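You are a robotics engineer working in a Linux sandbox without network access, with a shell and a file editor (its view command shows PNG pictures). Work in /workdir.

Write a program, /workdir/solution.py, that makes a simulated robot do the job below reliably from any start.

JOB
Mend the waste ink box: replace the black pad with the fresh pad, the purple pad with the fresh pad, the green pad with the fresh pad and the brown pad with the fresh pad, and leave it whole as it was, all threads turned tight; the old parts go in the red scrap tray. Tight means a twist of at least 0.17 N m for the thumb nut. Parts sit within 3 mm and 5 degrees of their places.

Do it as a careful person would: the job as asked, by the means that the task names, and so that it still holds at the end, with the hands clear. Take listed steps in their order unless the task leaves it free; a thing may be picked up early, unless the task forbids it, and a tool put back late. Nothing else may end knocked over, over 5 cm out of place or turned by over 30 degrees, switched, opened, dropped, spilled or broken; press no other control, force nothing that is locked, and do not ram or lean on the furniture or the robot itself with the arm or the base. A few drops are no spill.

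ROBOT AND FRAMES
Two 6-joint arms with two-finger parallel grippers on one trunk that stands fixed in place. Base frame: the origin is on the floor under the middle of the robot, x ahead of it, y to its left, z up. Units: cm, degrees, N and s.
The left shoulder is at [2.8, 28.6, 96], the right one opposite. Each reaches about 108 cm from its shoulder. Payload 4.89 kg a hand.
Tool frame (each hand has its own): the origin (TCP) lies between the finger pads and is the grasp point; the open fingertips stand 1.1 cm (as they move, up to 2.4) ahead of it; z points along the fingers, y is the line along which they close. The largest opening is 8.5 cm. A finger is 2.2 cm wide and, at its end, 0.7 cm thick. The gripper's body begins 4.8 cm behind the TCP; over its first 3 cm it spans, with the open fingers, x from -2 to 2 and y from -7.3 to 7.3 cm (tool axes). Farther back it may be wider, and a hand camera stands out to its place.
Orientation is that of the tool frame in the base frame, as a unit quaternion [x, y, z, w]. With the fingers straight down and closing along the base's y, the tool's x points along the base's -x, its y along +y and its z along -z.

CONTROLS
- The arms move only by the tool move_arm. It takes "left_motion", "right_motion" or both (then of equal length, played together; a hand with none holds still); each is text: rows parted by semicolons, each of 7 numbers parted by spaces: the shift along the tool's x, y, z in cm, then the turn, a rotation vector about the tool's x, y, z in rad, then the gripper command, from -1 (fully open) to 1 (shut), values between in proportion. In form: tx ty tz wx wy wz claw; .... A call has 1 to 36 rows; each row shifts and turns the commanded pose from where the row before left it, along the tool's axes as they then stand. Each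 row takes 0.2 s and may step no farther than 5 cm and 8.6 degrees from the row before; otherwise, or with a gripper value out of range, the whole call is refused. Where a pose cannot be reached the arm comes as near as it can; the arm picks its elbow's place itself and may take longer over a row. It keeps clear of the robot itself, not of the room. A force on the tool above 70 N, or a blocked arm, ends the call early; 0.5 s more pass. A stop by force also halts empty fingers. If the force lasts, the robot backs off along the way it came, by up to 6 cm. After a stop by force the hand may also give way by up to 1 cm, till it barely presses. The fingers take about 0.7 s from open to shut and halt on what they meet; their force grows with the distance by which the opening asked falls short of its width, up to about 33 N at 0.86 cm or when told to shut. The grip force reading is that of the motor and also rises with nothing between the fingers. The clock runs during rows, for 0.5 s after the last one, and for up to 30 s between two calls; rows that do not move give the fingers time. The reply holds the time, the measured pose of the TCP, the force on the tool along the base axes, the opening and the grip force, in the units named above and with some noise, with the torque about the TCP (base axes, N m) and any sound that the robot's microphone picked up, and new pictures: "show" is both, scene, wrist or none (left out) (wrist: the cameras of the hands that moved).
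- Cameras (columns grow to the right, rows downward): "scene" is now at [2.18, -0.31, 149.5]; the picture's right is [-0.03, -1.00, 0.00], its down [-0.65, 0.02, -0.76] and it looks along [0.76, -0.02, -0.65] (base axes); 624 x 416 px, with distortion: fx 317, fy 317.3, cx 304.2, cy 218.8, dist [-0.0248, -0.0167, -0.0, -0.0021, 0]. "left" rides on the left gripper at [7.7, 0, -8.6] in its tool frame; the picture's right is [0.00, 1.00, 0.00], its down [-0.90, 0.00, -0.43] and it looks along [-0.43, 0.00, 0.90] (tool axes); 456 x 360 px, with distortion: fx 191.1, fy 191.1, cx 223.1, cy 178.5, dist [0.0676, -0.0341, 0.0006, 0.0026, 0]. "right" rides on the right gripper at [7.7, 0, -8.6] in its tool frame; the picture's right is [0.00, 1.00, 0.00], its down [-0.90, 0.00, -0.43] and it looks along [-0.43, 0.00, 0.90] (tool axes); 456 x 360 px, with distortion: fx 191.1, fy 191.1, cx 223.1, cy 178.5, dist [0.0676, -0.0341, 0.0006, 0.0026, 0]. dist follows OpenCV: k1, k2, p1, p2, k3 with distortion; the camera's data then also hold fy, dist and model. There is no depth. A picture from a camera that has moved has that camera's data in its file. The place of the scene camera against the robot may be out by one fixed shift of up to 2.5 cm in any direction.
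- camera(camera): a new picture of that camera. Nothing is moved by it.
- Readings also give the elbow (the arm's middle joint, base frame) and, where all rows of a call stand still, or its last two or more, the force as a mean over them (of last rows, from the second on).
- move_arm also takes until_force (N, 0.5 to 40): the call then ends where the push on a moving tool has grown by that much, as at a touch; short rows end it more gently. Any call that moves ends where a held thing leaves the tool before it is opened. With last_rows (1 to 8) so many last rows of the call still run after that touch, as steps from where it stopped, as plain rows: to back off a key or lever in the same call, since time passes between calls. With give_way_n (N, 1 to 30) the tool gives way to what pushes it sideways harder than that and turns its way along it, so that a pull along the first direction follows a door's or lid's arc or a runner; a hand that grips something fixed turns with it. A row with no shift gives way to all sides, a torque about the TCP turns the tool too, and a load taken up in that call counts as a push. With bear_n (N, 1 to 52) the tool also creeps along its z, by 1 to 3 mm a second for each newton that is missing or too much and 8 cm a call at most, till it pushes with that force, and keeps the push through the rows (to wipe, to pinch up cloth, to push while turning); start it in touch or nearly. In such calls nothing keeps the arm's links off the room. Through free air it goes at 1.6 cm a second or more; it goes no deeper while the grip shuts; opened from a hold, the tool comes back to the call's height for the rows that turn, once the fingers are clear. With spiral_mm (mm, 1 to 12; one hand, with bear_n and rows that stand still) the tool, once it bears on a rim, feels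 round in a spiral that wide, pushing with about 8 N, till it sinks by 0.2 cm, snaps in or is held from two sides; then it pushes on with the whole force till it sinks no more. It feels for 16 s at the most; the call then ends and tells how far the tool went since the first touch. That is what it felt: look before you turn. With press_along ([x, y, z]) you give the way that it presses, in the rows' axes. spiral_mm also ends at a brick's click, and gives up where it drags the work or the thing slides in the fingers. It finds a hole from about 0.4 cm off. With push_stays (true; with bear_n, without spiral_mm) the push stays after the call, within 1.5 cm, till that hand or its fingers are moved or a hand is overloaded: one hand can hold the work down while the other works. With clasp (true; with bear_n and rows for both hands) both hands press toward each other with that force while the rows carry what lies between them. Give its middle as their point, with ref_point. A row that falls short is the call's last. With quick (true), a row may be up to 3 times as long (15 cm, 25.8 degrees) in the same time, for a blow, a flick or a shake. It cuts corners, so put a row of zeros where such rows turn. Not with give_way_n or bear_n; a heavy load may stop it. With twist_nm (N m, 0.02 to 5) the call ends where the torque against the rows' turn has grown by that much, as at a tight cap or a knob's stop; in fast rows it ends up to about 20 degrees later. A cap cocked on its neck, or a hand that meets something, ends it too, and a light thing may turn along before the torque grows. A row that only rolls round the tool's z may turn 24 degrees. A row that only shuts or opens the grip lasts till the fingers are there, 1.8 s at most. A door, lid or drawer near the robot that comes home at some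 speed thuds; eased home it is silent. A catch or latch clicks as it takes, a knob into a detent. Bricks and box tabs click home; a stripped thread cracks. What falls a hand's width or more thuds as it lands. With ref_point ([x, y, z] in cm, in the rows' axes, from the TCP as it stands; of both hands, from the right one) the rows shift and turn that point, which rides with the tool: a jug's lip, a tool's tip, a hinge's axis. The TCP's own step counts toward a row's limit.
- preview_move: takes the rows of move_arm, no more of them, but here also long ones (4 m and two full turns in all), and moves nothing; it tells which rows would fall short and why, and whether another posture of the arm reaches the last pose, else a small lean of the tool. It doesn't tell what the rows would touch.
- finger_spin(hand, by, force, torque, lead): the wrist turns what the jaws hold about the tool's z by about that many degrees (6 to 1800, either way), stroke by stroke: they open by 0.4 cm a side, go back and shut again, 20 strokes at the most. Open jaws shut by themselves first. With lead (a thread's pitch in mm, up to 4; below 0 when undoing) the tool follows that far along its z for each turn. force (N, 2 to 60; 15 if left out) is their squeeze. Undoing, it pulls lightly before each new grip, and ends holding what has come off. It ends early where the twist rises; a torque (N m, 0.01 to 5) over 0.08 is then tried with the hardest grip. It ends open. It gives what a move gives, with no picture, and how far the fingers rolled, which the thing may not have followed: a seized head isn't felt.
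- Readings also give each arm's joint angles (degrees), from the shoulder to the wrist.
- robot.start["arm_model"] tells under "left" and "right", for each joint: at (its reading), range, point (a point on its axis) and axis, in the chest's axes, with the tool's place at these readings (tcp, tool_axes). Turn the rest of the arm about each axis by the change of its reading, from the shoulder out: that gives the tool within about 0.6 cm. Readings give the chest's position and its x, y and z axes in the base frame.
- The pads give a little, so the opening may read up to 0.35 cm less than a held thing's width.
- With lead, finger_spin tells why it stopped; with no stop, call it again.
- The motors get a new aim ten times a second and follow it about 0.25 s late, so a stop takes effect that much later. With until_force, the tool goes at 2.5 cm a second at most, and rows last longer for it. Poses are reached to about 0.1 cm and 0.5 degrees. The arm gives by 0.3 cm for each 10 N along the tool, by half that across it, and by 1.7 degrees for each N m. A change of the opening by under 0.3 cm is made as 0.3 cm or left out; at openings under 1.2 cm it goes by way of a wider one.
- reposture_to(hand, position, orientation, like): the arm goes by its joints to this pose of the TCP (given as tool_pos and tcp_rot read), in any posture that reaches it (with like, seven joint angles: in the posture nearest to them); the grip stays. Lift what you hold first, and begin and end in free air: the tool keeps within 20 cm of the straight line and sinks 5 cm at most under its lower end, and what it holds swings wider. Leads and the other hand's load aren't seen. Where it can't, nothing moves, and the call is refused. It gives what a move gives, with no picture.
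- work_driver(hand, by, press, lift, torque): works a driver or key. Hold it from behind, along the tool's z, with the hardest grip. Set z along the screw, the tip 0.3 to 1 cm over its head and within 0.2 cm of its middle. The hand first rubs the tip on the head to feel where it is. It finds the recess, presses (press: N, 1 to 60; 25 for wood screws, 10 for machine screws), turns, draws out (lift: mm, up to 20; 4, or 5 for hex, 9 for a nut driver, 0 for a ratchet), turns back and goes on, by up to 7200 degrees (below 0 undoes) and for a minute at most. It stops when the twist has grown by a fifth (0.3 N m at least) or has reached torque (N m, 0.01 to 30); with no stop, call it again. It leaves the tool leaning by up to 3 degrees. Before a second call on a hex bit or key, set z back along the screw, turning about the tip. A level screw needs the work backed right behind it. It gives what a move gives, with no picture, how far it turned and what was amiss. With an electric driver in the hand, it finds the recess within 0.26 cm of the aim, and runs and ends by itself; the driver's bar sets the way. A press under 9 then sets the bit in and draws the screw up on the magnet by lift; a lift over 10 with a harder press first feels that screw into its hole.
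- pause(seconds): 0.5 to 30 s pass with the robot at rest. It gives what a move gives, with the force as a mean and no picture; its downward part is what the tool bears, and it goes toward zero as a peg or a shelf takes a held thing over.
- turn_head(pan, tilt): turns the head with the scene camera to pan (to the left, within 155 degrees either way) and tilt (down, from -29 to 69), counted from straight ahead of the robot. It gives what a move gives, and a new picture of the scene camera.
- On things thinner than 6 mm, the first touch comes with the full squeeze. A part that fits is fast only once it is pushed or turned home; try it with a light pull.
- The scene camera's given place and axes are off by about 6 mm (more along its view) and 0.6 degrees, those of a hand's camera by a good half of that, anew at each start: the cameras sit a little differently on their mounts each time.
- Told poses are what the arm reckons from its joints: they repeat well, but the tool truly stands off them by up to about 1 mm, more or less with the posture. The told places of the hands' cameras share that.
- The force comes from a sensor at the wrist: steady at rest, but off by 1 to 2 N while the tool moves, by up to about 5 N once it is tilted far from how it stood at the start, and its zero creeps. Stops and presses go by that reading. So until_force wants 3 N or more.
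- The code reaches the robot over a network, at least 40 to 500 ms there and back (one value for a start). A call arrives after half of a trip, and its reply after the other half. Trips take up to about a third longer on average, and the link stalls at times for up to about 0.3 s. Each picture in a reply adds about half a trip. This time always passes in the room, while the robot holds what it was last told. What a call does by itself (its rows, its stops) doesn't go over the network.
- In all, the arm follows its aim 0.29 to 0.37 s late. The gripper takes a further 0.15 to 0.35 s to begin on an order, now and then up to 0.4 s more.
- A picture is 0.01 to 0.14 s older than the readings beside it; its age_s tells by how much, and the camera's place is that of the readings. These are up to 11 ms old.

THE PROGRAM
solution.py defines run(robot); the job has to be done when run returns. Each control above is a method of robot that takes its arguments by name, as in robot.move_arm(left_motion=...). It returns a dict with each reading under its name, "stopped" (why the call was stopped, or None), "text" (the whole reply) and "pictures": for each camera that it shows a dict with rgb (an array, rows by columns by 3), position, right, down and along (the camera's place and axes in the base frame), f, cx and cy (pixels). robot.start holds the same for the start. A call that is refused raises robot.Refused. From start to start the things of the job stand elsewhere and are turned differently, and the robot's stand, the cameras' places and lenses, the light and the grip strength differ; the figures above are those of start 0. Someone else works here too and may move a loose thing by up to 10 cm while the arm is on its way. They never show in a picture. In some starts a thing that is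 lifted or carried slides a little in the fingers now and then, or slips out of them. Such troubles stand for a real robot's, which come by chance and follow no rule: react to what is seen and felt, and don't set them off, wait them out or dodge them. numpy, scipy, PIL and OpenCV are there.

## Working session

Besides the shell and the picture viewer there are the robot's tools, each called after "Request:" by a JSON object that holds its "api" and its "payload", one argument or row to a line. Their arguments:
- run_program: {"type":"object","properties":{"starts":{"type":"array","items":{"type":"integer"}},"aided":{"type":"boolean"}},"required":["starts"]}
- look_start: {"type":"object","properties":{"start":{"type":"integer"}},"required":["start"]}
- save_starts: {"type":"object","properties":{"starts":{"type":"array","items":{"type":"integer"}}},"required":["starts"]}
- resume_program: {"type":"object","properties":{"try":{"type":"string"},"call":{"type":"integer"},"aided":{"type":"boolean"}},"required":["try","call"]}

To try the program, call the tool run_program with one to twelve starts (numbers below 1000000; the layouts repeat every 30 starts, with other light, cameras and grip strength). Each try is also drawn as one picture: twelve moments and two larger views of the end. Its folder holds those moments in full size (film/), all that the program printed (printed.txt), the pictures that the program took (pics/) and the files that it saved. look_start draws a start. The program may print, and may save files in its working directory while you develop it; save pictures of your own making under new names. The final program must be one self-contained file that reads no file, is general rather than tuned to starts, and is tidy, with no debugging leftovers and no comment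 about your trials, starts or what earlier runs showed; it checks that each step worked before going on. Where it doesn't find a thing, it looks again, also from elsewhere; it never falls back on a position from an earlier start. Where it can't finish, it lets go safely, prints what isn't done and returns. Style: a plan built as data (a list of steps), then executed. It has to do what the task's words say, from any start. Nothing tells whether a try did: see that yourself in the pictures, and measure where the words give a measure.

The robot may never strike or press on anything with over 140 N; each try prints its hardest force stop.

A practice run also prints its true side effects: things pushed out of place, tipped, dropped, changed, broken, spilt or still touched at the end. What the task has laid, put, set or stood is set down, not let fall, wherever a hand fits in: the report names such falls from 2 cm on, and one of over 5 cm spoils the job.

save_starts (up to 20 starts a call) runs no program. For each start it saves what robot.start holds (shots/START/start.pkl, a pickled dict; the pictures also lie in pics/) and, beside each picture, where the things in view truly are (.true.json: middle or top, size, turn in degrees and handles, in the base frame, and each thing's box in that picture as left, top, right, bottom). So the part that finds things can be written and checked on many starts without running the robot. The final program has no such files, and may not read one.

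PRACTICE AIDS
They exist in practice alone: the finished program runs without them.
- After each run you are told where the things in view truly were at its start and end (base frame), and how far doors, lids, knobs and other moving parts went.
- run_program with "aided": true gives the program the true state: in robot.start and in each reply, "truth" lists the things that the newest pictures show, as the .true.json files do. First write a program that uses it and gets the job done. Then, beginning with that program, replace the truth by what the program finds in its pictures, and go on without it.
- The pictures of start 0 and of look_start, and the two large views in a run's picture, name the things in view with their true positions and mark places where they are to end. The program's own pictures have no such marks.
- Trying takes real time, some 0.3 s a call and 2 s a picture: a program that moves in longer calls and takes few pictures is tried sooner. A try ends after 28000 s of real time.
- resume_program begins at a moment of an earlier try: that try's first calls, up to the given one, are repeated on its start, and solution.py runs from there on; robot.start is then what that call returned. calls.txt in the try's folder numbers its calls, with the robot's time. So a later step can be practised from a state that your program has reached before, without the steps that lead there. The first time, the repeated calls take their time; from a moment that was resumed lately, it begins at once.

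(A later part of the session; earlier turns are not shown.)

```bash
cd /workdir && cat src/f_arm.py src/g_bench.py src/g_watch.py
```

```text
# ------------------------------------------------------------------ the arms

class Trouble(Exception):
    """Something didn't work out; the step may be tried again."""


class Arm(Mount):
    """One arm with its hand and camera. Poses are in the box's frame."""

    def __init__(self, robot, side, readings):
        super().__init__()
        self.robot, self.side, self.readings = robot, side, readings
        self.opening = WIDEST
        self.load = self.hold = None     # the thing in the hand, and its pose in the tool's frame
        self.parked = False
        model = readings["arm_model"][side]
        point, axis = np.array(model["point"]), np.array(model["axis"])
        bones = point[[3, 4]] - point[[1, 3]]
        self.shoulder = point[0] + readings["chest position"]
        self.span = np.linalg.norm(np.cross(bones, axis[1]), axis=1).sum()
        self.sidestep = (point[5] - point[0]) @ axis[1]
        self.wrist_length = abs((point[6] - point[5]) @ axis[5])
        self.hand_length = abs((model["tcp"] - point[5]) @ axis[6])

    def reading(self, name):
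        return self.readings[f"{self.side}_{name}"]

    @property
    def tool(self):
        told = shift(*self.reading("tool_pos"))
        told[:3, :3] = Rotation.from_quat(self.reading("tcp_rot")).as_matrix()
        return inverse(self.frame) @ told

    def posture(self, tools):
        """For tool poses: the stretch to spare, the last joint's angle, and the centres of the two wrist joints."""
        shoulder = carry(inverse(self.frame), self.shoulder[None])[0]
        outer = place_of(tools) - self.hand_length * tools[..., :3, 2]
        way = outer - shoulder
        pan = np.arctan2(way[..., 1], way[..., 0]) - np.arcsin(np.clip(self.sidestep / np.hypot(way[..., 0], way[..., 1]), -1, 1))
        across = np.stack([-np.sin(pan), np.cos(pan), np.zeros_like(pan)], -1)
        link = np.cross(tools[..., :3, 2], across)
        link /= np.linalg.norm(link, axis=-1, keepdims=True) + 1e-9
        inner = outer - self.wrist_length * link
        spare = self.span - np.linalg.norm(inner - self.sidestep * across - shoulder, axis=-1)
        roll = np.degrees(np.arctan2((link * tools[..., :3, 1]).sum(-1), -(link * tools[..., :3, 0]).sum(-1)))
        return spare, roll, np.stack([outer, inner])

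    def strain(self, tools, least=0.6):
        """About 0 where the poses are easy to reach, more where they are hard, infinite where they can't be had."""
        spare, roll, wrists = self.posture(tools)
        clear = np.min([block.distance(wrists) for block in BACKDROP], (0, 1)) > 6.5
        can = clear & (spare > least) & (np.abs(roll) < 152) & (np.abs(yaw_of(tools)) < 172)
        return np.where(can, ramp(spare, 3.0, 0.5) + 0.5 * (roll / 150) ** 2, np.inf)

    def skin(self):
        points = hand_skin(round(max(self.opening, self.reading("width")), 1))
        return np.vstack([points, carry(self.hold, self.load.kind.skin)]) if self.load else points

    def send(self, steps, **how):
        """Plays rows of shifts and turns. Returns the reply."""
        claw = 1 - 2 * self.opening / WIDEST
        rows = ";".join(" ".join(f"{value:.5f}" for value in (*step, claw)) for step in steps)
        reply = self.robot.move_arm(**{f"{self.side}_motion": rows}, **how)
        self.readings.update(reply)
        if self.load and not self.grips():
            thing = self.load
            self.let_go()
            thing.lose()
            raise Trouble(f"the {thing.name} slipped out of the fingers")
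        return reply

    def play(self, poses, **how):
        """Leads the tool through the poses. Returns why it was stopped, if it was."""
        for first in range(0, len(poses), 36):
            chain = np.concatenate([[self.tool], poses[first:first + 36]])
            steps = inverse(chain[:-1]) @ chain[1:]
            stopped = self.send(np.hstack([place_of(steps), Rotation.from_matrix(steps[:, :3, :3]).as_rotvec()]), **how)["stopped"]
            if stopped:
                return stopped
        return None

    def glide(self, end, stride=1.2, **how):
        return self.play(line(self.tool, end, stride), **how)

    def swing(self, degrees, stride=23.9, **how):
        """Turns the hand about its own axis, to the left as seen from above. Returns why it was stopped, if it was."""
        count = max(1, int(np.ceil(abs(degrees) / stride)))
        return self.send([(0, 0, 0, 0, 0, -np.radians(degrees) / count)] * count, **how)["stopped"]

    def grip(self, opening):
        self.opening = min(opening, WIDEST)
        self.send(np.zeros((1, 6)))

    def grips(self):
        """Whether something holds the fingers apart: a hard thing by its width, a soft one by its push."""
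        return self.reading("width") > self.opening + 0.25 or (self.opening > 0.5 and self.reading("grasp_force") > 2.0)

    def take(self, thing, hold):
        self.load, self.hold, thing.held, thing.stuck = thing, hold, True, False

    def let_go(self):
        """Notes that the load is no longer held, and where it was last."""
        self.load.pose, self.load.held = self.tool @ self.hold, False
        self.load = self.hold = None

    def look(self):
        picture = self.send(np.zeros((1, 6)), show="wrist")["pictures"][self.side]
        view = View(picture, self, self.tool, self.reading("width"))
        view.balance(board_points(1.5))
        return view


# ------------------------------------------------------- planning the moves

TRAVEL_HEIGHT = 7.5                      # of the empty fingers over the board: above all that stands on it
CARRY_HEIGHT = 4.7                       # of a load's underside: just above the pads
FINGER_ROOM = 1.4                        # how much wider than a thing the fingers open

Goal = namedtuple("Goal", "places prices steepest tight", defaults=(56.0, False))
Move = namedtuple("Move", "price arm thing hold width place goal")


def grasps(thing):
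    """Ways to grip a thing from above: its poses in the tool's frame, its widths between the fingers, and prices."""
    up = int(np.abs(thing.pose[2, :3]).argmax())
    order = [(up + 1) % 3, (up + 2) % 3, up]
    level = np.eye(4)[:, order + [3]] @ (UPRIGHT if thing.pose[2, up] > 0 else HALF_TURNS[2])
    size = thing.kind.size[order]
    yaw, tilt, bite = grid(np.arange(0, 360, 30 if thing.kind is NUT and up == 2 else 90),
                           [0, -7, 7, -14, 14, -21, 21, -28, 28, -35, 35, -45, 45, -55], thing.kind.bites)
    width = np.where(yaw % 180 == 0, size[1], size[0])
    yaw, tilt, bite, width = (values[width < WIDEST - FINGER_ROOM] for values in (yaw, tilt, bite, width))
    lean = np.radians(tilt)
    ahead = (bite / 2 - FINGER_HALF * np.abs(np.sin(lean))) / np.cos(lean) - fingertip(width - thing.kind.squeeze / 2)
    tools = level @ tool_pose(np.outer((size[2] - bite) / 2, UP), yaw, tilt) @ shift(z=ahead)
    slope = np.degrees(np.arcsin(np.abs((thing.pose @ tools)[:, 2, 1])))
    return inverse(tools), width, (tilt / 25) ** 2 + 0.5 * (max(thing.kind.bites) - bite) + (slope / 8) ** 2


def route(arm, goal, blocks):
    """Tool poses that lead to the goal, or to just above it if it lies low: up, then across as low as is safe."""
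    points, start = arm.skin(), arm.tool
    stride, height = (3.0, CARRY_HEIGHT) if arm.load else (4.4, TRAVEL_HEIGHT)

    def lifted(poses, level):
        return raised(poses, np.maximum(level - carry(poses, points)[..., 2].min(-1), 0))

    def along(corners, level, step):
        return [lifted(line(a, b, step, 7.5), level) for a, b in zip(corners, corners[1:])]

    def swept(poses):
        """The points of the hand and its load, and of the load where it would hang after sliding in the fingers."""
        sunk = [carry(poses @ arm.hold, arm.load.kind.skin) - UP * 0.55 * max(arm.load.kind.bites)] if arm.load else []
        return np.concatenate([carry(poses, points), *sunk], 1)

    for level, front in itertools.product(height + np.arange(0.0, 8.0, 0.55), (None, -6.5, -11.0)):
        corners = [lifted(start, level), lifted(goal, level)]
        if front is not None:
            corners[1:1] = [shift(x=min(0.0, front - pose[0, 3])) @ pose for pose in corners]
        trial = np.concatenate([corners[:1], *along(corners, level, 1.2)])
        if np.isfinite(arm.strain(trial[1:], least=0.0)).all() and room(swept(trial), blocks, 1.5).min() > 0.3:
            legs = [line(start, corners[0], 1.5), *along(corners, level, stride)]
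            legs = [leg for leg, before in zip(legs, [start, *corners]) if gap(before, leg[-1]) > 0.3 or len(leg) > 1] or legs[-1:]
            return np.concatenate([np.concatenate([leg, leg[-1:]]) for leg in legs])[:-1]
    raise Trouble("there is no free way for the hand")


class Bench:
    """What is known of the things, and how the arms can move them."""

    def __init__(self, arms):
        self.arms = arms
        self.nut = Thing("thumb nut", NUT, "yellow", NUT_SEAT, lost=False)
        self.cover = Thing("cover", COVER, "blue", COVER_SEAT, lost=False)
        self.tray = Thing("scrap tray", TRAY, "red")
        self.fresh = [Thing("fresh pad", PAD, "white") for _ in BAYS]
        self.old, self.bays = {}, {}     # by the old pads' colours, once the box is open
        self.snags = []                  # places where a load met something unseen

    def things(self):
        return [self.tray, self.cover, self.nut, *self.fresh, *self.old.values()]

    def lying(self):
        return [thing for thing in self.things() if not thing.lost and not thing.held]

    def blocks(self, without=None):
        return [BOARD, *BACKDROP, *FITTINGS, *[block for thing in self.lying() if thing is not without for block in thing.blocks()]]

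    def screens(self, without=None):
        """All that can hide a thing from a camera, but for the fingers."""
        return self.blocks(without) + [Block(arm.tool @ arm.hold, arm.load.kind.size + 0.6) for arm in self.arms if arm.load]

    def surface(self, spacing, without=None):
        """Points where a thing could come to rest: on the board, in the tray, or on the box and the other things."""
        points = board_points(spacing)
        solids = [thing.blocks()[0] for thing in self.lying() if thing is not without]
        for block in sorted(FITTINGS[:1] + solids, key=lambda block: block.high[2]):
            points[block.distance(points * (1, 1, 0) + UP * (block.low[2] + block.high[2]) / 2) < 0, 2] = block.high[2]
        return points

    def in_tray(self, thing):
        offset = place_of(inverse(self.tray.pose) @ thing.pose)
        return not thing.lost and not thing.held and (np.abs(offset) < TRAY.size / 2 + (-1.2, -1.2, 1.0)).all()

    def on_board(self, thing):
        return thing in self.lying() and thing.underside() < 1.0 and not thing.in_box() and not self.in_tray(thing)

    # Goals: the places where a thing may be put, each with a price.

    def free_places(self, thing, floor, yaws, rests):
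        """Poses in which the thing rests on one of the floor's points with room around it, and that room."""
        level, places, rooms = floor[0, 2], [], []
        doubtful = [block for other in self.things() if other.lost and other.pose is not None for block in other.blocks()]
        blocks = [block for block in self.blocks(thing) + doubtful + self.snags if block.high[2] > level + 0.25]
        for rest in rests:
            half = np.abs(rest[:3, :3]) @ thing.kind.size / 2
            frames = (shift(*floor.T)[:, None] @ turn(2, yaws)).reshape(-1, 4, 4)
            space = room(carry(frames, skin((*-half[:2], 0.3), (*half[:2], 0.3), 1.4)), blocks)
            places.append(frames[space > 0.35] @ shift(z=half[2]) @ rest)
            rooms.append(space[space > 0.35])
        return np.concatenate(places), np.concatenate(rooms)

    def aside(self, thing):
        """Somewhere on the board, out of the way of the other things."""
        places, space = self.free_places(thing, board_points(1.2), np.arange(-90, 91, 15 if thing.kind is COVER else 30), [thing.lie()])
        hub, wanted = (shift(0, -11, 0), 1.0) if thing.kind is NUT else (shift(-11, -5, 0), 1.8)
        return cheapest(places, 0.12 * gap(places, hub) + 1.5 * ramp(space, wanted, 0.3) + angle_between(places, thing.lie()) / 240)

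    def scrap(self, thing):
        """In the tray, close to its walls or to other pads so that there is room for all."""
        if self.tray.lost:
            raise Trouble("the scrap tray is no longer where it was")
        spots = np.stack(grid(np.arange(-7.0, 7.1, 0.7), np.arange(-4.9, 5.0, 0.7), [TRAY_FLOOR - TRAY.size[2] / 2]), -1)
        floor = carry(self.tray.pose, spots)
        heading = np.degrees(np.arctan2(self.tray.pose[1, 0], self.tray.pose[0, 0]))
        places, space = self.free_places(thing, floor, heading + np.arange(0, 360, 90), [thing.lie()])
        return cheapest(places, 0.5 * np.abs(space - 0.8) + 0.05 * gap(places, shift(-6, 0, 0)))

    def stopover(self, thing, rests, toward):
        """On the board in front of the box, to be gripped anew."""
        places, space = self.free_places(thing, board_points(2.0), np.arange(0, 360, 30), rests)
        hub = shift(-10, toward[1, 3] / 2, 0)
        return cheapest(places, 0.08 * gap(places, hub) + 1.5 * ramp(space, 2.5, 0.3) + 0.7 * np.abs(places[:, 1, 0]))

    @staticmethod
    def seat(pose, steepest=23.0):
        return lambda thing: Goal(pose @ thing.kind.twins, np.zeros(len(thing.kind.twins)), steepest, tight=True)

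    # Moves: which hand takes a thing how, and puts it where.

    def crowding(self, thing, tools, widths):
        """A price for how near the hand comes to other things; infinite where it would touch."""
        prices, blocks = np.zeros(len(tools)), self.blocks(thing)
        loose = [block for block in blocks if block.margin > 0.2]
        for width in np.unique(widths):
            points = carry(tools[widths == width], hand_skin(width + FINGER_ROOM, width - thing.kind.squeeze / 2))
            prices[widths == width] = np.where(room(points, blocks, 1.0) > 0, ramp(room(points, loose, 1.5), 0.8, 0.0), np.inf)
        return prices

    def moves(self, thing, goal):
        """The moves that take a thing to its goal in one go, the better ones first."""
        places, place_prices, steepest, _ = goal(thing)
        if thing.held:
            arms = [arm for arm in self.arms if arm.load is thing]
            holds, prices = arms[0].hold[None], np.zeros(1)
            widths = np.array([thing.kind.size[np.abs(holds[0, 1, :3]).argmax()] if thing.kind is not NUT else NUT.size[0]])
        else:
            arms = self.arms
            holds, widths, prices = grasps(thing)
            prices = prices + self.crowding(thing, thing.pose @ inverse(holds), widths)
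            prices = np.array([prices + reach_price(arm, thing.pose @ inverse(holds)) + 0.5 * arm.parked + (arm is not arms[0])
                               for arm in arms])
        prices = prices.reshape(len(arms), -1)
        steepness = np.degrees(np.arccos(np.clip(-places[:, 2, :3] @ holds[:, 2, :3].T, -1, 1)))
        who, where, how = np.nonzero(np.isfinite(prices)[:, None] & (steepness < steepest))
        ends = places[where] @ inverse(holds)[how]
        totals = prices[who, how] + place_prices[where] + (steepness[where, how] / 25) ** 2
        for index, arm in enumerate(arms):
            totals[who == index] += reach_price(arm, ends[who == index])
        order = np.argsort(totals)[:min(np.isfinite(totals).sum(), 3000)]
        for first in range(0, len(order), 150):
            batch = order[first:first + 150]
            full = totals[batch] + self.crowding(thing, ends[batch], widths[how[batch]])
            for price, i in sorted(zip(full[np.isfinite(full)], batch[np.isfinite(full)])):
                yield Move(price, arms[who[i]], thing, holds[how[i]], widths[how[i]], places[where[i]], goal)

    def best_move(self, thing, goal):
        return next(self.moves(thing, goal), None)

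    def next_move(self, things, goal):
        """The best move that takes one of the things to the goal, or else one that makes way for it."""
        direct = [move for move in (self.best_move(thing, goal) for thing in things) if move]
        if direct:
            return min(direct, key=lambda move: move.price)
        fallback = None
        for thing in things:
            for move in self.preparations(thing, goal):
                if self.after(move, thing, goal):
                    return move
                if not fallback and (move.thing is thing or gap(move.thing.pose, thing.pose) < 6) and gap(move.place, move.thing.pose) > 4:
                    fallback = move
        if not fallback:
            raise Trouble(f"no hand can move the {things[0].name}")
        return fallback

    def preparations(self, thing, goal):
        """Moves that may help a thing to its goal: itself to where it can be gripped anew, or another out of its way."""
        for toward in goal(thing).places[:1]:
            for rests in (HALF_TURNS[::2], [thing.lie()]):
                yield from varied(self.moves(thing, lambda it, rests=rests, toward=toward: self.stopover(it, rests, toward)), 8)
        others = [other for other in self.lying() if other not in (thing, self.tray) and not other.in_box()]
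        for other in sorted(others, key=lambda it: gap(it.pose, thing.pose)):
            yield from varied(self.moves(other, self.scrap if other in self.old.values() else self.aside), 6)

    def after(self, move, thing, goal):
        """The best move of a thing to the goal once this move is made."""
        before, move.thing.pose = move.thing.pose, move.place
        onward = self.best_move(thing, goal)
        move.thing.pose = before
        return onward


def varied(moves, count):
    """The first few moves that end in different places."""
    places = []
    for move in moves:
        if not any(gap(move.place, other) < 3 and angle_between(move.place, other @ move.thing.kind.twins).min() < 20 for other in places):
            places.append(move.place)
            yield move
            if len(places) == count:
                return


def cheapest(places, prices, count=900):
    order = np.argsort(prices)[:count]
    return Goal(places[order], prices[order])


def reach_price(arm, tools):
    """The strain of an arm at these poses and on the way down to them."""
    return np.maximum(arm.strain(tools), arm.strain(raised(tools, 6.0)))


# ------------------------------------------------- keeping track of the things

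SURE, FOUND, STILL_THERE = 0.55, 0.47, 0.3      # merits: beyond doubt, enough for a new place, enough for a known one
IN_PLACE, RESTING, LEANING = (0.3, 0.3, 0.05, 0, 0, 4), (0.5, 0.5, 0.1, 0, 0, 6), (0.5, 0.5, 0.4, 7, 7, 7)


def in_range(view, points):
    """Whether the camera is near enough to the points, and high enough over them, to tell what lies there."""
    sight = place_of(view.pose) - points
    distance = np.linalg.norm(sight, axis=-1)
    return (distance < 45.0) & (sight[..., 2] > 0.55 * distance)


def share_seen(view, kind, pose, blocks=()):
    _, _, facing, seen = view.facing_edges(kind.coarse, pose, blocks)
    return seen.sum() / facing.sum()


def best_sighting(bench, view, thing, within=np.inf):
    """Where a picture best shows the like of a thing, within some distance of its last place. Returns (merit, pose)."""
    kind, colour, blocks = thing.kind, thing.colour, bench.screens(thing)
    others = [other for other in bench.lying() if other is not thing]
    solids = FITTINGS[:1] + [block for other in others for block in other.blocks()]

    def near(points, distance):
        close = thing.pose is None or np.linalg.norm((points - place_of(thing.pose))[:, :2], axis=1) < distance
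        return points[in_range(view, points) & close]

    def standing(floor, rests, yaws, doubt):
        poses = resting_poses(view, kind, colour, floor, rests, yaws, blocks)
        return [(merit, pose) for merit, pose in sightings(view, kind, colour, poses, doubt, blocks)
                if share_seen(view, kind, pose) > 0.7 and room(carry(pose, kind.skin * 0.6)[None], solids)[0] > -0.3]

    # Lying on top of something, or propped against it, is less likely and needs a better match.
    flat = standing(near(bench.surface(0.3, thing), within), kind.rests, np.arange(0, 180, min(9.0, 60 / kind.size.max())), RESTING)
    found = [(0.0, None)] + [(merit - 0.15 * (pose[2, 3] - kind.height(pose) / 2 > 1.0), pose) for merit, pose in flat]
    found += [judge(view, kind, colour, seat, IN_PLACE, blocks) for seat in kind.seats
              if thing.pose is not None and len(near(place_of(seat)[None], within)) and not any(other.sits(seat) for other in others)]
    if thing.lost and thing.pose is not None and max(merit for merit, _ in found) < SURE:
        floor = near(np.unique(np.vstack([board_points(0.5), bench.surface(0.5, thing)]), axis=0), 7.0)
        found += [(merit - 0.08, pose) for merit, pose in standing(floor, kind.leans, np.arange(0, 360, 15.0), LEANING)]
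    return max(found, key=lambda sighting: sighting[0])


def strayed(thing, pose):
    """Whether a pose differs from the thing's known one by more than pictures do."""
    return gap(pose, thing.pose) > 0.6 or angle_between(pose, thing.pose @ thing.kind.twins).min() > (20 if thing.kind is NUT else 8)


def recheck(bench, view, thing, exactly):
    """Checks in a picture whether a thing is still in its place."""
    kind, blocks = thing.kind, bench.screens(thing)
    merit, pose = judge(view, kind, thing.colour, thing.pose, IN_PLACE, blocks)
    if merit < SURE:
        nearby = best_sighting(bench, view, thing, within=3.5)
        if nearby[0] > max(FOUND, merit + 0.12):
            merit, pose = nearby
    own, red = (view.colour_match(kind.fine, colour, thing.pose, blocks) for colour in (thing.colour, "red"))
    if merit > STILL_THERE:
        if exactly or strayed(thing, pose):
            thing.find(pose)
    elif kind is not PAD or (red > 0.5 if bench.in_tray(thing) else own < 0.5):
        thing.lose()


def watch_tray(bench, view):
    """Checks the tray's place in a picture, and seeks it if it is lost; what lay in it has gone along."""
    tray, blocks = bench.tray, bench.screens(bench.tray)
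    if not tray.lost and in_range(view, place_of(tray.pose)):
        match, seen = tray_match(view, tray.pose, blocks)
        if (match[seen > 0.4] < 0.12).any():
            tray.lose()
    pose = tray_sighting(view, blocks) if tray.lost else None
    if pose is not None:
        before, contents = tray.pose, [pad for pad in bench.old.values() if bench.in_tray(pad)]
        tray.find(pose)
        if contents and strayed(tray, before):
            for pad in contents:
                pad.pose = tray.pose @ inverse(before) @ pad.pose


def review(bench, view, target=None):
    """Checks the target and the loose things that a picture should show, and seeks lost ones. Tells whether any is in a new place."""
    before = {thing: thing.pose for thing in bench.things() if thing.pose is not None}
    watch_tray(bench, view)
    for thing in bench.lying():
        shown = in_range(view, place_of(thing.pose)) and share_seen(view, thing.kind, thing.pose, bench.screens(thing)) > 0.7
        if thing is not bench.tray and not thing.stuck and (thing is target or (shown and not thing.in_box())):
            recheck(bench, view, thing, exactly=thing is target)
    lost = [thing for thing in bench.things() if thing.lost and thing is not bench.tray]
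    for thing in lost:
        merit, pose = best_sighting(bench, view, thing)
        if merit > FOUND:
            alike = [other for other in lost if other.lost and other.colour == thing.colour]
            min(alike, key=lambda it: np.inf if it.pose is None else gap(it.pose, pose)).find(pose)
    return any(strayed(thing, pose) for thing, pose in before.items())


def regauge(bench, view, arm):
    """Checks in a picture how the load sits in the fingers. Tells whether it has slid."""
    thing, tool, blocks = arm.load, arm.tool, bench.blocks()
    kind, doubt = thing.kind, (0.25, 0.05, 0.25, 0, 3, 0)
    if kind is PAD:
        kind = Kind(np.where(np.abs(arm.hold[1, :3]) > 0.7, arm.reading("width"), PAD.size), cuboid, 0.35)
    drop, sideways, swing = grid(np.arange(0.0, 1.7, 0.2), np.arange(-0.9, 1.0, 0.3), np.arange(-30.0, 31.0, 5.0))
    poses = raised(tool @ shift(x=sideways) @ turn(1, swing) @ arm.hold, -drop)
    before, _ = judge(view, kind, thing.colour, tool @ arm.hold, doubt, blocks, tool)
    merit, pose = sightings(view, kind, thing.colour, poses, doubt, blocks, frame=tool)[0]
    slid = merit > max(SURE, before + 0.25) and (gap(pose, tool @ arm.hold) > 0.8 or angle_between(pose, tool @ arm.hold) > 10)
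    if slid:
        arm.hold = inverse(tool) @ pose
    return slid
```

```bash
cd /workdir && cat src/h_job.py src/i_plan.py
```

```text
# ------------------------------------------------------------------- the job

TOUCH = 3.5                              # N
NUT_GRIP = 2.0                           # height of the TCP over the nut's middle while it is turned
STROKE = 280.0
LEAST_TWIST, AIMED_TWIST = 0.22, 0.29    # N m; both leave a margin over the 0.17 that is asked
PARKING = {"left": (50.0, 42.0, 105.0), "right": (50.0, -42.0, 105.0)}
HEAD_TURNS = [(0, 42), (-25, 42), (25, 42), (0, 30)]
LOOKOUTS = [(8, 0), (-19, 0), (22, 0), (-4, 50), (16, -50), (-16, -50)]     # along the board, and the hand's yaw


class Job:
    def __init__(self, robot):
        self.robot = robot
        readings = dict(robot.start)
        self.arms = [Arm(robot, side, readings) for side in PARKING]
        self.bench = Bench(self.arms)
        self.gauged = []
        self.located = self.tight = self.inspected = False

    # Getting about.

    def park(self, arm):
        if arm.parked:
            return
        pose = inverse(arm.frame) @ tool_pose(PARKING[arm.side])
        arm.play(route(arm, pose, self.bench.blocks()) if self.located else line(arm.tool, pose, 4.4))
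        if gap(arm.tool, pose) > 3.0:
            raise Trouble(f"the {arm.side} arm didn't get clear")
        arm.parked = True

    def go(self, arm, goal):
        """Brings the tool to the goal, or over it if it lies low, with the other arm out of the way."""
        for other in self.arms:
            if other is not arm:
                self.park(other)
        arm.parked = False
        path = route(arm, goal, self.bench.blocks())
        if arm.play(path) or gap(arm.tool, path[-1]) > 0.8:
            arm.send(np.zeros((4, 6)))
            raise Trouble(f"the {arm.side} hand was held up on its way")

    def lower(self, arm, end, slow=0.0, beyond=0.0):
        """Lowers the tool to a pose, the last part slowly, till it touches. Returns how far above the pose it is."""
        arm.glide(raised(end, arm.tool[2, 3] - end[2, 3]))
        brake = raised(end, min(slow, arm.tool[2, 3] - end[2, 3]))
        arm.play(np.concatenate([line(arm.tool, brake, 0.5), line(brake, raised(end, -beyond), 0.17)]), until_force=TOUCH)
        return arm.tool[2, 3] - end[2, 3]

    def rise(self, arm):
        """Straight up, till the hand and its load are above the things on the board."""
        low = carry(arm.tool, arm.skin())[:, 2].min()
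        height = CARRY_HEIGHT if arm.load else TRAVEL_HEIGHT
        if low < height - 0.3:
            arm.glide(raised(arm.tool, height - low), 0.8)

    def viewpoint(self, arm, target, distance, yaw, leans):
        """A tool pose that points at the target, leaning no more than the arm needs; None if there is none."""
        way = target - carry(inverse(arm.frame), arm.shoulder[None])[0]
        heading = np.degrees(np.arctan2(way[1], way[0]))
        poses = tool_pose(target, heading, leans) @ turn(2, heading - yaw) @ shift(z=-distance)
        fit = np.isfinite(arm.strain(poses, least=1.5)) & (room(carry(poses, hand_skin(WIDEST)), self.bench.blocks()) > 1.0)
        return poses[fit.argmax()] if fit.any() else None

    def look_at(self, target, distance, yaw=0.0, arms=None):
        """A picture of the target, by the hand that is at work if it can take it."""
        for steepest, arm in itertools.product((25.0, 41.0), arms or sorted(self.gauged, key=lambda arm: arm.parked)):
            pose = self.viewpoint(arm, np.array(target, float), distance, yaw, np.arange(8.0 * (distance > 15), steepest, 4.0))
            if pose is not None:
                self.go(arm, pose)
                arm.opening = WIDEST
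                return arm.look()
        raise Trouble("no hand can look there")

    def search(self, needed=()):
        """Looks over the board till it has found the needed things, and those lost lately: first where they last were."""
        wanted = [thing for thing in self.bench.things() if thing.sought or (thing.lost and thing in needed)]
        stations = [([thing], np.clip(thing.pose[1, 3], -24, 24), 0, 14.0) for thing in wanted if thing.pose is not None and thing.kind is not TRAY]
        for things, along, yaw, distance in stations + [(wanted, *lookout, 21.5) for lookout in LOOKOUTS]:
            if any(thing.lost for thing in things):
                review(self.bench, self.look_at((-2.0, along, 0.0), distance, yaw))
        for thing in wanted:
            thing.sought = False

    # Picking up and putting down.

    def bring(self, things, goal):
        """Takes one of the things to the goal; by way of the board, or making room first, if one move won't do."""
        for _ in range(8):
            self.search([self.bench.tray] + (things if all(thing.lost for thing in things) else []))
            present = [thing for thing in things if not thing.lost]
            if not present or self.bench.tray.lost:
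                raise Trouble(f"the {self.bench.tray.name if present else things[0].name} is nowhere to be seen")
            move = self.bench.next_move(present, goal)
            if self.pick(move):
                self.put(move)
                if move.thing in things and move.goal == goal:
                    return
        raise Trouble(f"the {things[0].name} can't be brought to its place")

    def pick(self, move):
        """Grips the thing and lifts it. Tells False, with nothing touched, if things are no longer where they were."""
        arm, thing = move.arm, move.thing
        self.go(arm, thing.pose @ inverse(move.hold))
        arm.opening = move.width + FINGER_ROOM
        if review(self.bench, arm.look(), thing) or thing.lost:
            return False
        if self.lower(arm, thing.pose @ inverse(move.hold)) > 0.3:
            self.back_off(arm, thing, f"the fingers met something over the {thing.name}")
        offset = place_of(inverse(arm.tool) @ thing.pose) - place_of(move.hold)
        arm.grip(move.width - thing.kind.squeeze)
        if not arm.grips() or arm.reading("width") > move.width + 0.3:
            arm.grip(move.width + FINGER_ROOM)
            self.back_off(arm, thing, f"the fingers didn't shut on the {thing.name} as they should")
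        arm.take(thing, shift(*offset * (1, 0, 1)) @ move.hold)
        self.rise(arm)
        return True

    def back_off(self, arm, thing, reason):
        self.rise(arm)
        thing.lose()
        raise Trouble(reason)

    def put(self, move):
        """Carries the load to the move's place, or to another of its goal if things have changed; sets it down and looks at it."""
        arm, thing, tries = move.arm, move.thing, 0
        for _ in range(5):
            self.go(arm, move.place @ inverse(arm.hold))
            view = arm.look()
            if not any([regauge(self.bench, view, arm), review(self.bench, view)]):
                if self.set_down(move):
                    review(self.bench, arm.look(), thing)
                    return
                tries += 1
            move = self.bench.best_move(thing, move.goal)
            if move is None or tries == 2:
                break
        raise Trouble(f"the {thing.name} can't be set down in its place")

    def set_down(self, move):
        """Lowers the load, feeling for the way into a tight place, and lets go if it gets down. Tells whether it did."""
        arm, thing, tight = move.arm, move.thing, move.goal(move.thing).tight
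        end = move.place @ inverse(arm.hold)
        left, before = self.lower(arm, end, slow=2.8 if tight else 1.2, beyond=0.5), np.inf
        while tight and 0.4 < left < min(before - 0.15, 3.6):
            arm.send(np.zeros((2, 6)), bear_n=6, spiral_mm=4, press_along=[round(-float(value), 4) for value in arm.tool[2, :3]])
            left, before = arm.tool[2, 3] - end[2, 3], left
        if left < (thing.kind.slack if tight else 1.8):
            arm.let_go()
            thing.pose = move.place
            arm.grip(move.width + FINGER_ROOM)
        elif not tight:
            self.bench.snags.append(Block(move.place, thing.kind.size))
        self.rise(arm)
        return not arm.load

    def free_hands(self):
        """Sets down on the board whatever a hand still holds."""
        for arm in self.arms:
            if arm.load:
                here = arm.tool
                move = self.bench.best_move(arm.load, lambda it: self.bench.stopover(it, [it.lie()], here))
                if move is None:
                    raise Trouble(f"there is no room to set the {arm.load.name} down")
                self.put(move)

    # The thumb nut on its stud.

    def feel_nut(self, arm, doubt):
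        """Touches the top of the nut with the fingertips; returns how far it lies above its seat."""
        opening = 1.2
        end = tool_pose((0, 0, STUD_TOP + fingertip(opening)))
        self.go(arm, raised(end, doubt + 0.5))
        arm.grip(opening)
        left = self.lower(arm, end, slow=doubt, beyond=min(doubt, 1.2))
        self.rise(arm)
        if left < 0.2 - min(doubt, 1.2):
            raise Trouble("the top of the nut can't be felt")
        return left

    def grip_nut(self, arm, rise, yaw, opening):
        """Opens the fingers round the nut on its stud, swings the hand to the yaw, and grips."""
        pose = tool_pose(place_of(NUT_SEAT) + UP * (rise + NUT_GRIP), yaw)
        if gap(arm.tool, pose) > 1.0:
            self.go(arm, pose)
            arm.grip(NUT.size[0] + FINGER_ROOM)
            if self.lower(arm, pose) > 0.3:
                self.back_off(arm, self.bench.nut, "the fingers don't go down round the nut")
        else:
            arm.grip(NUT.size[0] + 1.1)
            arm.swing(yaw - yaw_of(arm.tool))
            arm.glide(pose)
        arm.grip(opening)
        if not arm.grips() or arm.reading("width") < NUT.size[0] - 0.6:
            arm.grip(NUT.size[0] + FINGER_ROOM)
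            self.back_off(arm, self.bench.nut, "the nut isn't between the fingers")

    def stroke_middle(self, arm):
        """The yaw at which the wrist is in the middle of its range, over the stud."""
        return arm.posture(tool_pose((0, 0, 8)))[1]

    def nut_on_stud(self):
        nut = self.bench.nut
        return not nut.lost and np.hypot(*place_of(nut.pose)[:2]) < 0.4 and nut.pose[2, 3] < NUT_SEAT[2, 3] + THREAD_START + 0.35

    def nut_is_fast(self, arm):
        """Pulls lightly at the gripped nut."""
        return bool(arm.glide(raised(arm.tool, 0.6), 0.1, until_force=5.0))

    def tighten(self, arm):
        """Turns the seated nut on in small steps, with the hardest grip. Returns the greatest twist felt."""
        self.grip_nut(arm, 0.0, self.stroke_middle(arm) + 60.0, 0.0)
        twists = []
        while len(twists) < 40 and (not twists or twists[-1] < AIMED_TWIST):
            arm.swing(-3.0)
            twists.append(arm.reading("torque")[2])
        arm.grip(NUT.size[0] + FINGER_ROOM)
        self.rise(arm)
        return max(twists) - arm.reading("torque")[2]

    # The steps. Each has a check that tells whether it is done.

    def find_box(self):
        """Finds the box roughly with the head's camera, then better from a hand."""
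        for arm in self.arms:
            self.park(arm)
        floor = np.stack(grid(np.arange(-8, 6, 0.35), np.arange(-7, 7, 0.35), [RIM_HEIGHT]), -1)
        for head in [None, *HEAD_TURNS]:
            reply = self.robot.turn_head(pan=head[0], tilt=head[1]) if head else self.robot.camera(camera="scene")
            for frame in box_guesses(View(reply["pictures"]["scene"], Mount())):
                for arm in self.arms:
                    arm.frame = frame
                self.arms.sort(key=lambda arm: -arm.posture(tool_pose((0, 0, 10)))[0])
                view = self.look_at((-2.0, 0.0, 0.0), 21.5, arms=self.arms[:1])
                poses = resting_poses(view, COVER, "blue", floor, COVER.rests, np.arange(-30.0, 31.0, 3.0))
                for merit, pose in sightings(view, COVER, "blue", poses, (0.5, 0.5, 0.7, 0, 0, 6))[:1]:
                    if merit > FOUND:
                        for arm in self.arms:
                            arm.frame = frame @ raised(pose, COVER_SEAT[2, 3] - pose[2, 3]) @ inverse(COVER_SEAT)
                        self.located = True
                        return
                self.park(self.arms[0])

    def box_found(self):
        return self.located

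    def gauge(self, rank):
        """Measures the box's frame for one hand, and that hand's camera, from several sides; the first hand also feels its height."""
        if not self.located:
            self.find_box()
        arm = self.arms[rank]
        arm.frame, arm.fix = self.arms[0].frame, np.eye(4)
        views = [self.look_at((-2.0, 0.0, 0.0), 21.5, arms=[arm])]
        views += [self.look_at((0.0, 0.0, RIM_HEIGHT), 9.0, yaw, [arm]) for yaw in (-80.0, 0.0, 80.0)]
        met = calibrate(views, arm, height_known=rank > 0)
        if rank == 0 and met > FOUND:
            arm.frame = arm.frame @ shift(z=self.feel_nut(arm, 1.5))
            met = calibrate(views, arm, height_known=True)
        if met < FOUND:
            self.located = rank > 0
            raise Trouble("the box doesn't look as it should")
        self.gauged.append(arm)

    def is_gauged(self, rank):
        return self.arms[rank] in self.gauged

    def find_all(self):
        self.search(self.bench.things())

    def all_found(self):
        return not any(thing.lost for thing in self.bench.things())

    def take_nut_off(self):
        arm, nut = self.arms[0], self.bench.nut
        if not self.nut_on_stud():
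            self.bring([nut], self.bench.aside)
            return
        for count in range(14):
            rise = min(count * PITCH * STROKE / 360, THREAD_START)
            self.grip_nut(arm, rise, self.stroke_middle(arm) - STROKE / 2, 1.6 if count == 0 else 1.95)
            arm.swing(STROKE)
            if not self.nut_is_fast(arm):
                break
        else:
            raise Trouble("the nut doesn't come off")
        arm.grip(NUT.size[0] - NUT.squeeze)
        arm.take(nut, inverse(tool_pose(UP * NUT_GRIP)))
        arm.glide(raised(arm.tool, 1.0), 0.5)
        move = self.bench.best_move(nut, self.bench.aside)
        if move is None:
            raise Trouble("there is no room for the nut")
        self.put(move)

    def nut_off(self):
        return self.bench.on_board(self.bench.nut)

    def take_cover_off(self):
        self.bring([self.bench.cover], self.bench.aside)

    def cover_off(self):
        return self.bench.on_board(self.bench.cover)

    def tell_pads_apart(self):
        """Finds the bay of each old pad by its colour."""
        for yaw, distance in ((0.0, 10.0), (40.0, 13.0), (-40.0, 13.0)):
            view = self.look_at((0.0, 0.0, RIM_HEIGHT), distance, yaw)
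            blocks = self.bench.blocks() + [Block(bay, PAD.size) for bay in BAYS]
            match = np.array([view.colour_match(PAD.fine, colour, BAYS, blocks) for colour in OLD_COLOURS])
            order = max(itertools.permutations(range(len(BAYS))), key=lambda bays: match[range(len(bays)), bays].sum())
            if np.sort(match[range(len(order)), order])[1] > 0.3:
                for colour, bay in zip(OLD_COLOURS, order):
                    self.bench.bays[colour] = BAYS[bay]
                    self.bench.old[colour] = Thing(f"{colour} pad", PAD, colour, BAYS[bay], lost=False, stuck=True)
                return

    def pads_told_apart(self):
        return bool(self.bench.old)

    def scrap_pad(self, colour):
        self.bring([self.bench.old[colour]], self.bench.scrap)

    def pad_scrapped(self, colour):
        return self.bench.in_tray(self.bench.old[colour])

    def fit_pad(self, colour):
        spare = [pad for pad in self.bench.fresh if not any(pad.sits(bay) for bay in BAYS)]
        astray = [pad for pad in spare if not pad.lost and not self.bench.on_board(pad)]
        self.bring(astray or spare, self.bench.seat(self.bench.bays[colour]))

    def pad_fitted(self, colour):
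        return any(pad.sits(self.bench.bays[colour]) for pad in self.bench.fresh)

    def put_cover_on(self):
        self.bring([self.bench.cover], self.bench.seat(COVER_SEAT))

    def cover_on(self):
        return self.bench.cover.sits(COVER_SEAT)

    def screw_nut_on(self):
        arm, nut = self.arms[0], self.bench.nut
        if not self.nut_on_stud():
            self.bring([nut], self.bench.seat(raised(NUT_SEAT, THREAD_START), steepest=2.0))
        if self.nut_on_stud():
            nut.pose = raised(NUT_SEAT, self.feel_nut(arm, 1.6))
        if not self.nut_on_stud():
            raise Trouble("the nut doesn't sit on its stud")
        for count in range(16):
            rise = max(nut.pose[2, 3] - NUT_SEAT[2, 3] - count * PITCH * STROKE / 360, 0.0)
            self.grip_nut(arm, rise, self.stroke_middle(arm) + STROKE / 2, 1.95)
            arm.glide(raised(arm.tool, -0.1))
            if arm.swing(-STROKE, 14.0, twist_nm=0.08):
                break
        else:
            raise Trouble("the nut doesn't run down its thread")
        twist = self.tighten(arm)
        nut.pose = raised(NUT_SEAT, self.feel_nut(arm, 0.8))
        self.tight = twist > LEAST_TWIST and gap(nut.pose, NUT_SEAT) < 0.2

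    def nut_tight(self):
        return self.tight

    def inspect_tray(self):
        """Looks at the tray once more, and puts back any old pad that is no longer in it."""
        review(self.bench, self.look_at((-2.0, self.bench.tray.pose[1, 3], 0.0), 14.0))
        self.search()
        for colour in OLD_COLOURS:
            if not self.pad_scrapped(colour):
                self.scrap_pad(colour)
        self.inspected = True

    def tray_inspected(self):
        return self.inspected and all(self.pad_scrapped(colour) for colour in OLD_COLOURS)

    def clear_hands(self):
        for arm in self.arms:
            self.park(arm)

    def hands_clear(self):
        return all(arm.parked and not arm.load for arm in self.arms)

    # Working through the plan.

    def carry_out(self, step):
        """Works at a step till its check holds, first putting right what a mishap has left. Tells whether it holds."""
        for attempt in range(ATTEMPTS + 1):
            try:
                self.free_hands()
                self.search()
                if step.check(self, *step.about):
                    return True
                if attempt < ATTEMPTS:
                    step.action(self, *step.about)
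            except (Trouble, self.robot.Refused) as trouble:
                print(f"While trying to {step.aim}: {trouble}")
        return False

    def give_up(self):
        """Leaves the hands empty and out of the way, as far as that can be done."""
        for action in (self.free_hands, self.clear_hands):
            try:
                action()
            except (Trouble, self.robot.Refused) as trouble:
                print(f"While giving up: {trouble}")


# ------------------------------------------------------------------ the plan

OLD_COLOURS = ["black", "purple", "green", "brown"]
ATTEMPTS = 6

Step = namedtuple("Step", "aim action check about", defaults=((),))

PLAN = [
    Step("find the box", Job.find_box, Job.box_found),
    Step("measure the box from the nearer hand", Job.gauge, Job.is_gauged, (0,)),
    Step("measure the box from the other hand", Job.gauge, Job.is_gauged, (1,)),
    Step("find the tray and the fresh pads", Job.find_all, Job.all_found),
    Step("take the thumb nut off", Job.take_nut_off, Job.nut_off),
    Step("take the cover off", Job.take_cover_off, Job.cover_off),
    Step("tell the old pads apart", Job.tell_pads_apart, Job.pads_told_apart),
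    *[step for colour in OLD_COLOURS for step in (
        Step(f"put the {colour} pad in the scrap tray", Job.scrap_pad, Job.pad_scrapped, (colour,)),
        Step(f"fit a fresh pad in place of the {colour} one", Job.fit_pad, Job.pad_fitted, (colour,)))],
    Step("put the cover on", Job.put_cover_on, Job.cover_on),
    Step("screw the thumb nut on tight", Job.screw_nut_on, Job.nut_tight),
    Step("see that the old pads lie in the tray", Job.inspect_tray, Job.tray_inspected),
    Step("take the hands clear", Job.clear_hands, Job.hands_clear),
]


def run(robot):
    job = Job(robot)
    for index, step in enumerate(PLAN):
        if not job.carry_out(step):
            job.give_up()
            print("Not done: " + "; ".join(step.aim for step in PLAN[index:-1]) + ".")
            return
    print("The box is mended.")
```

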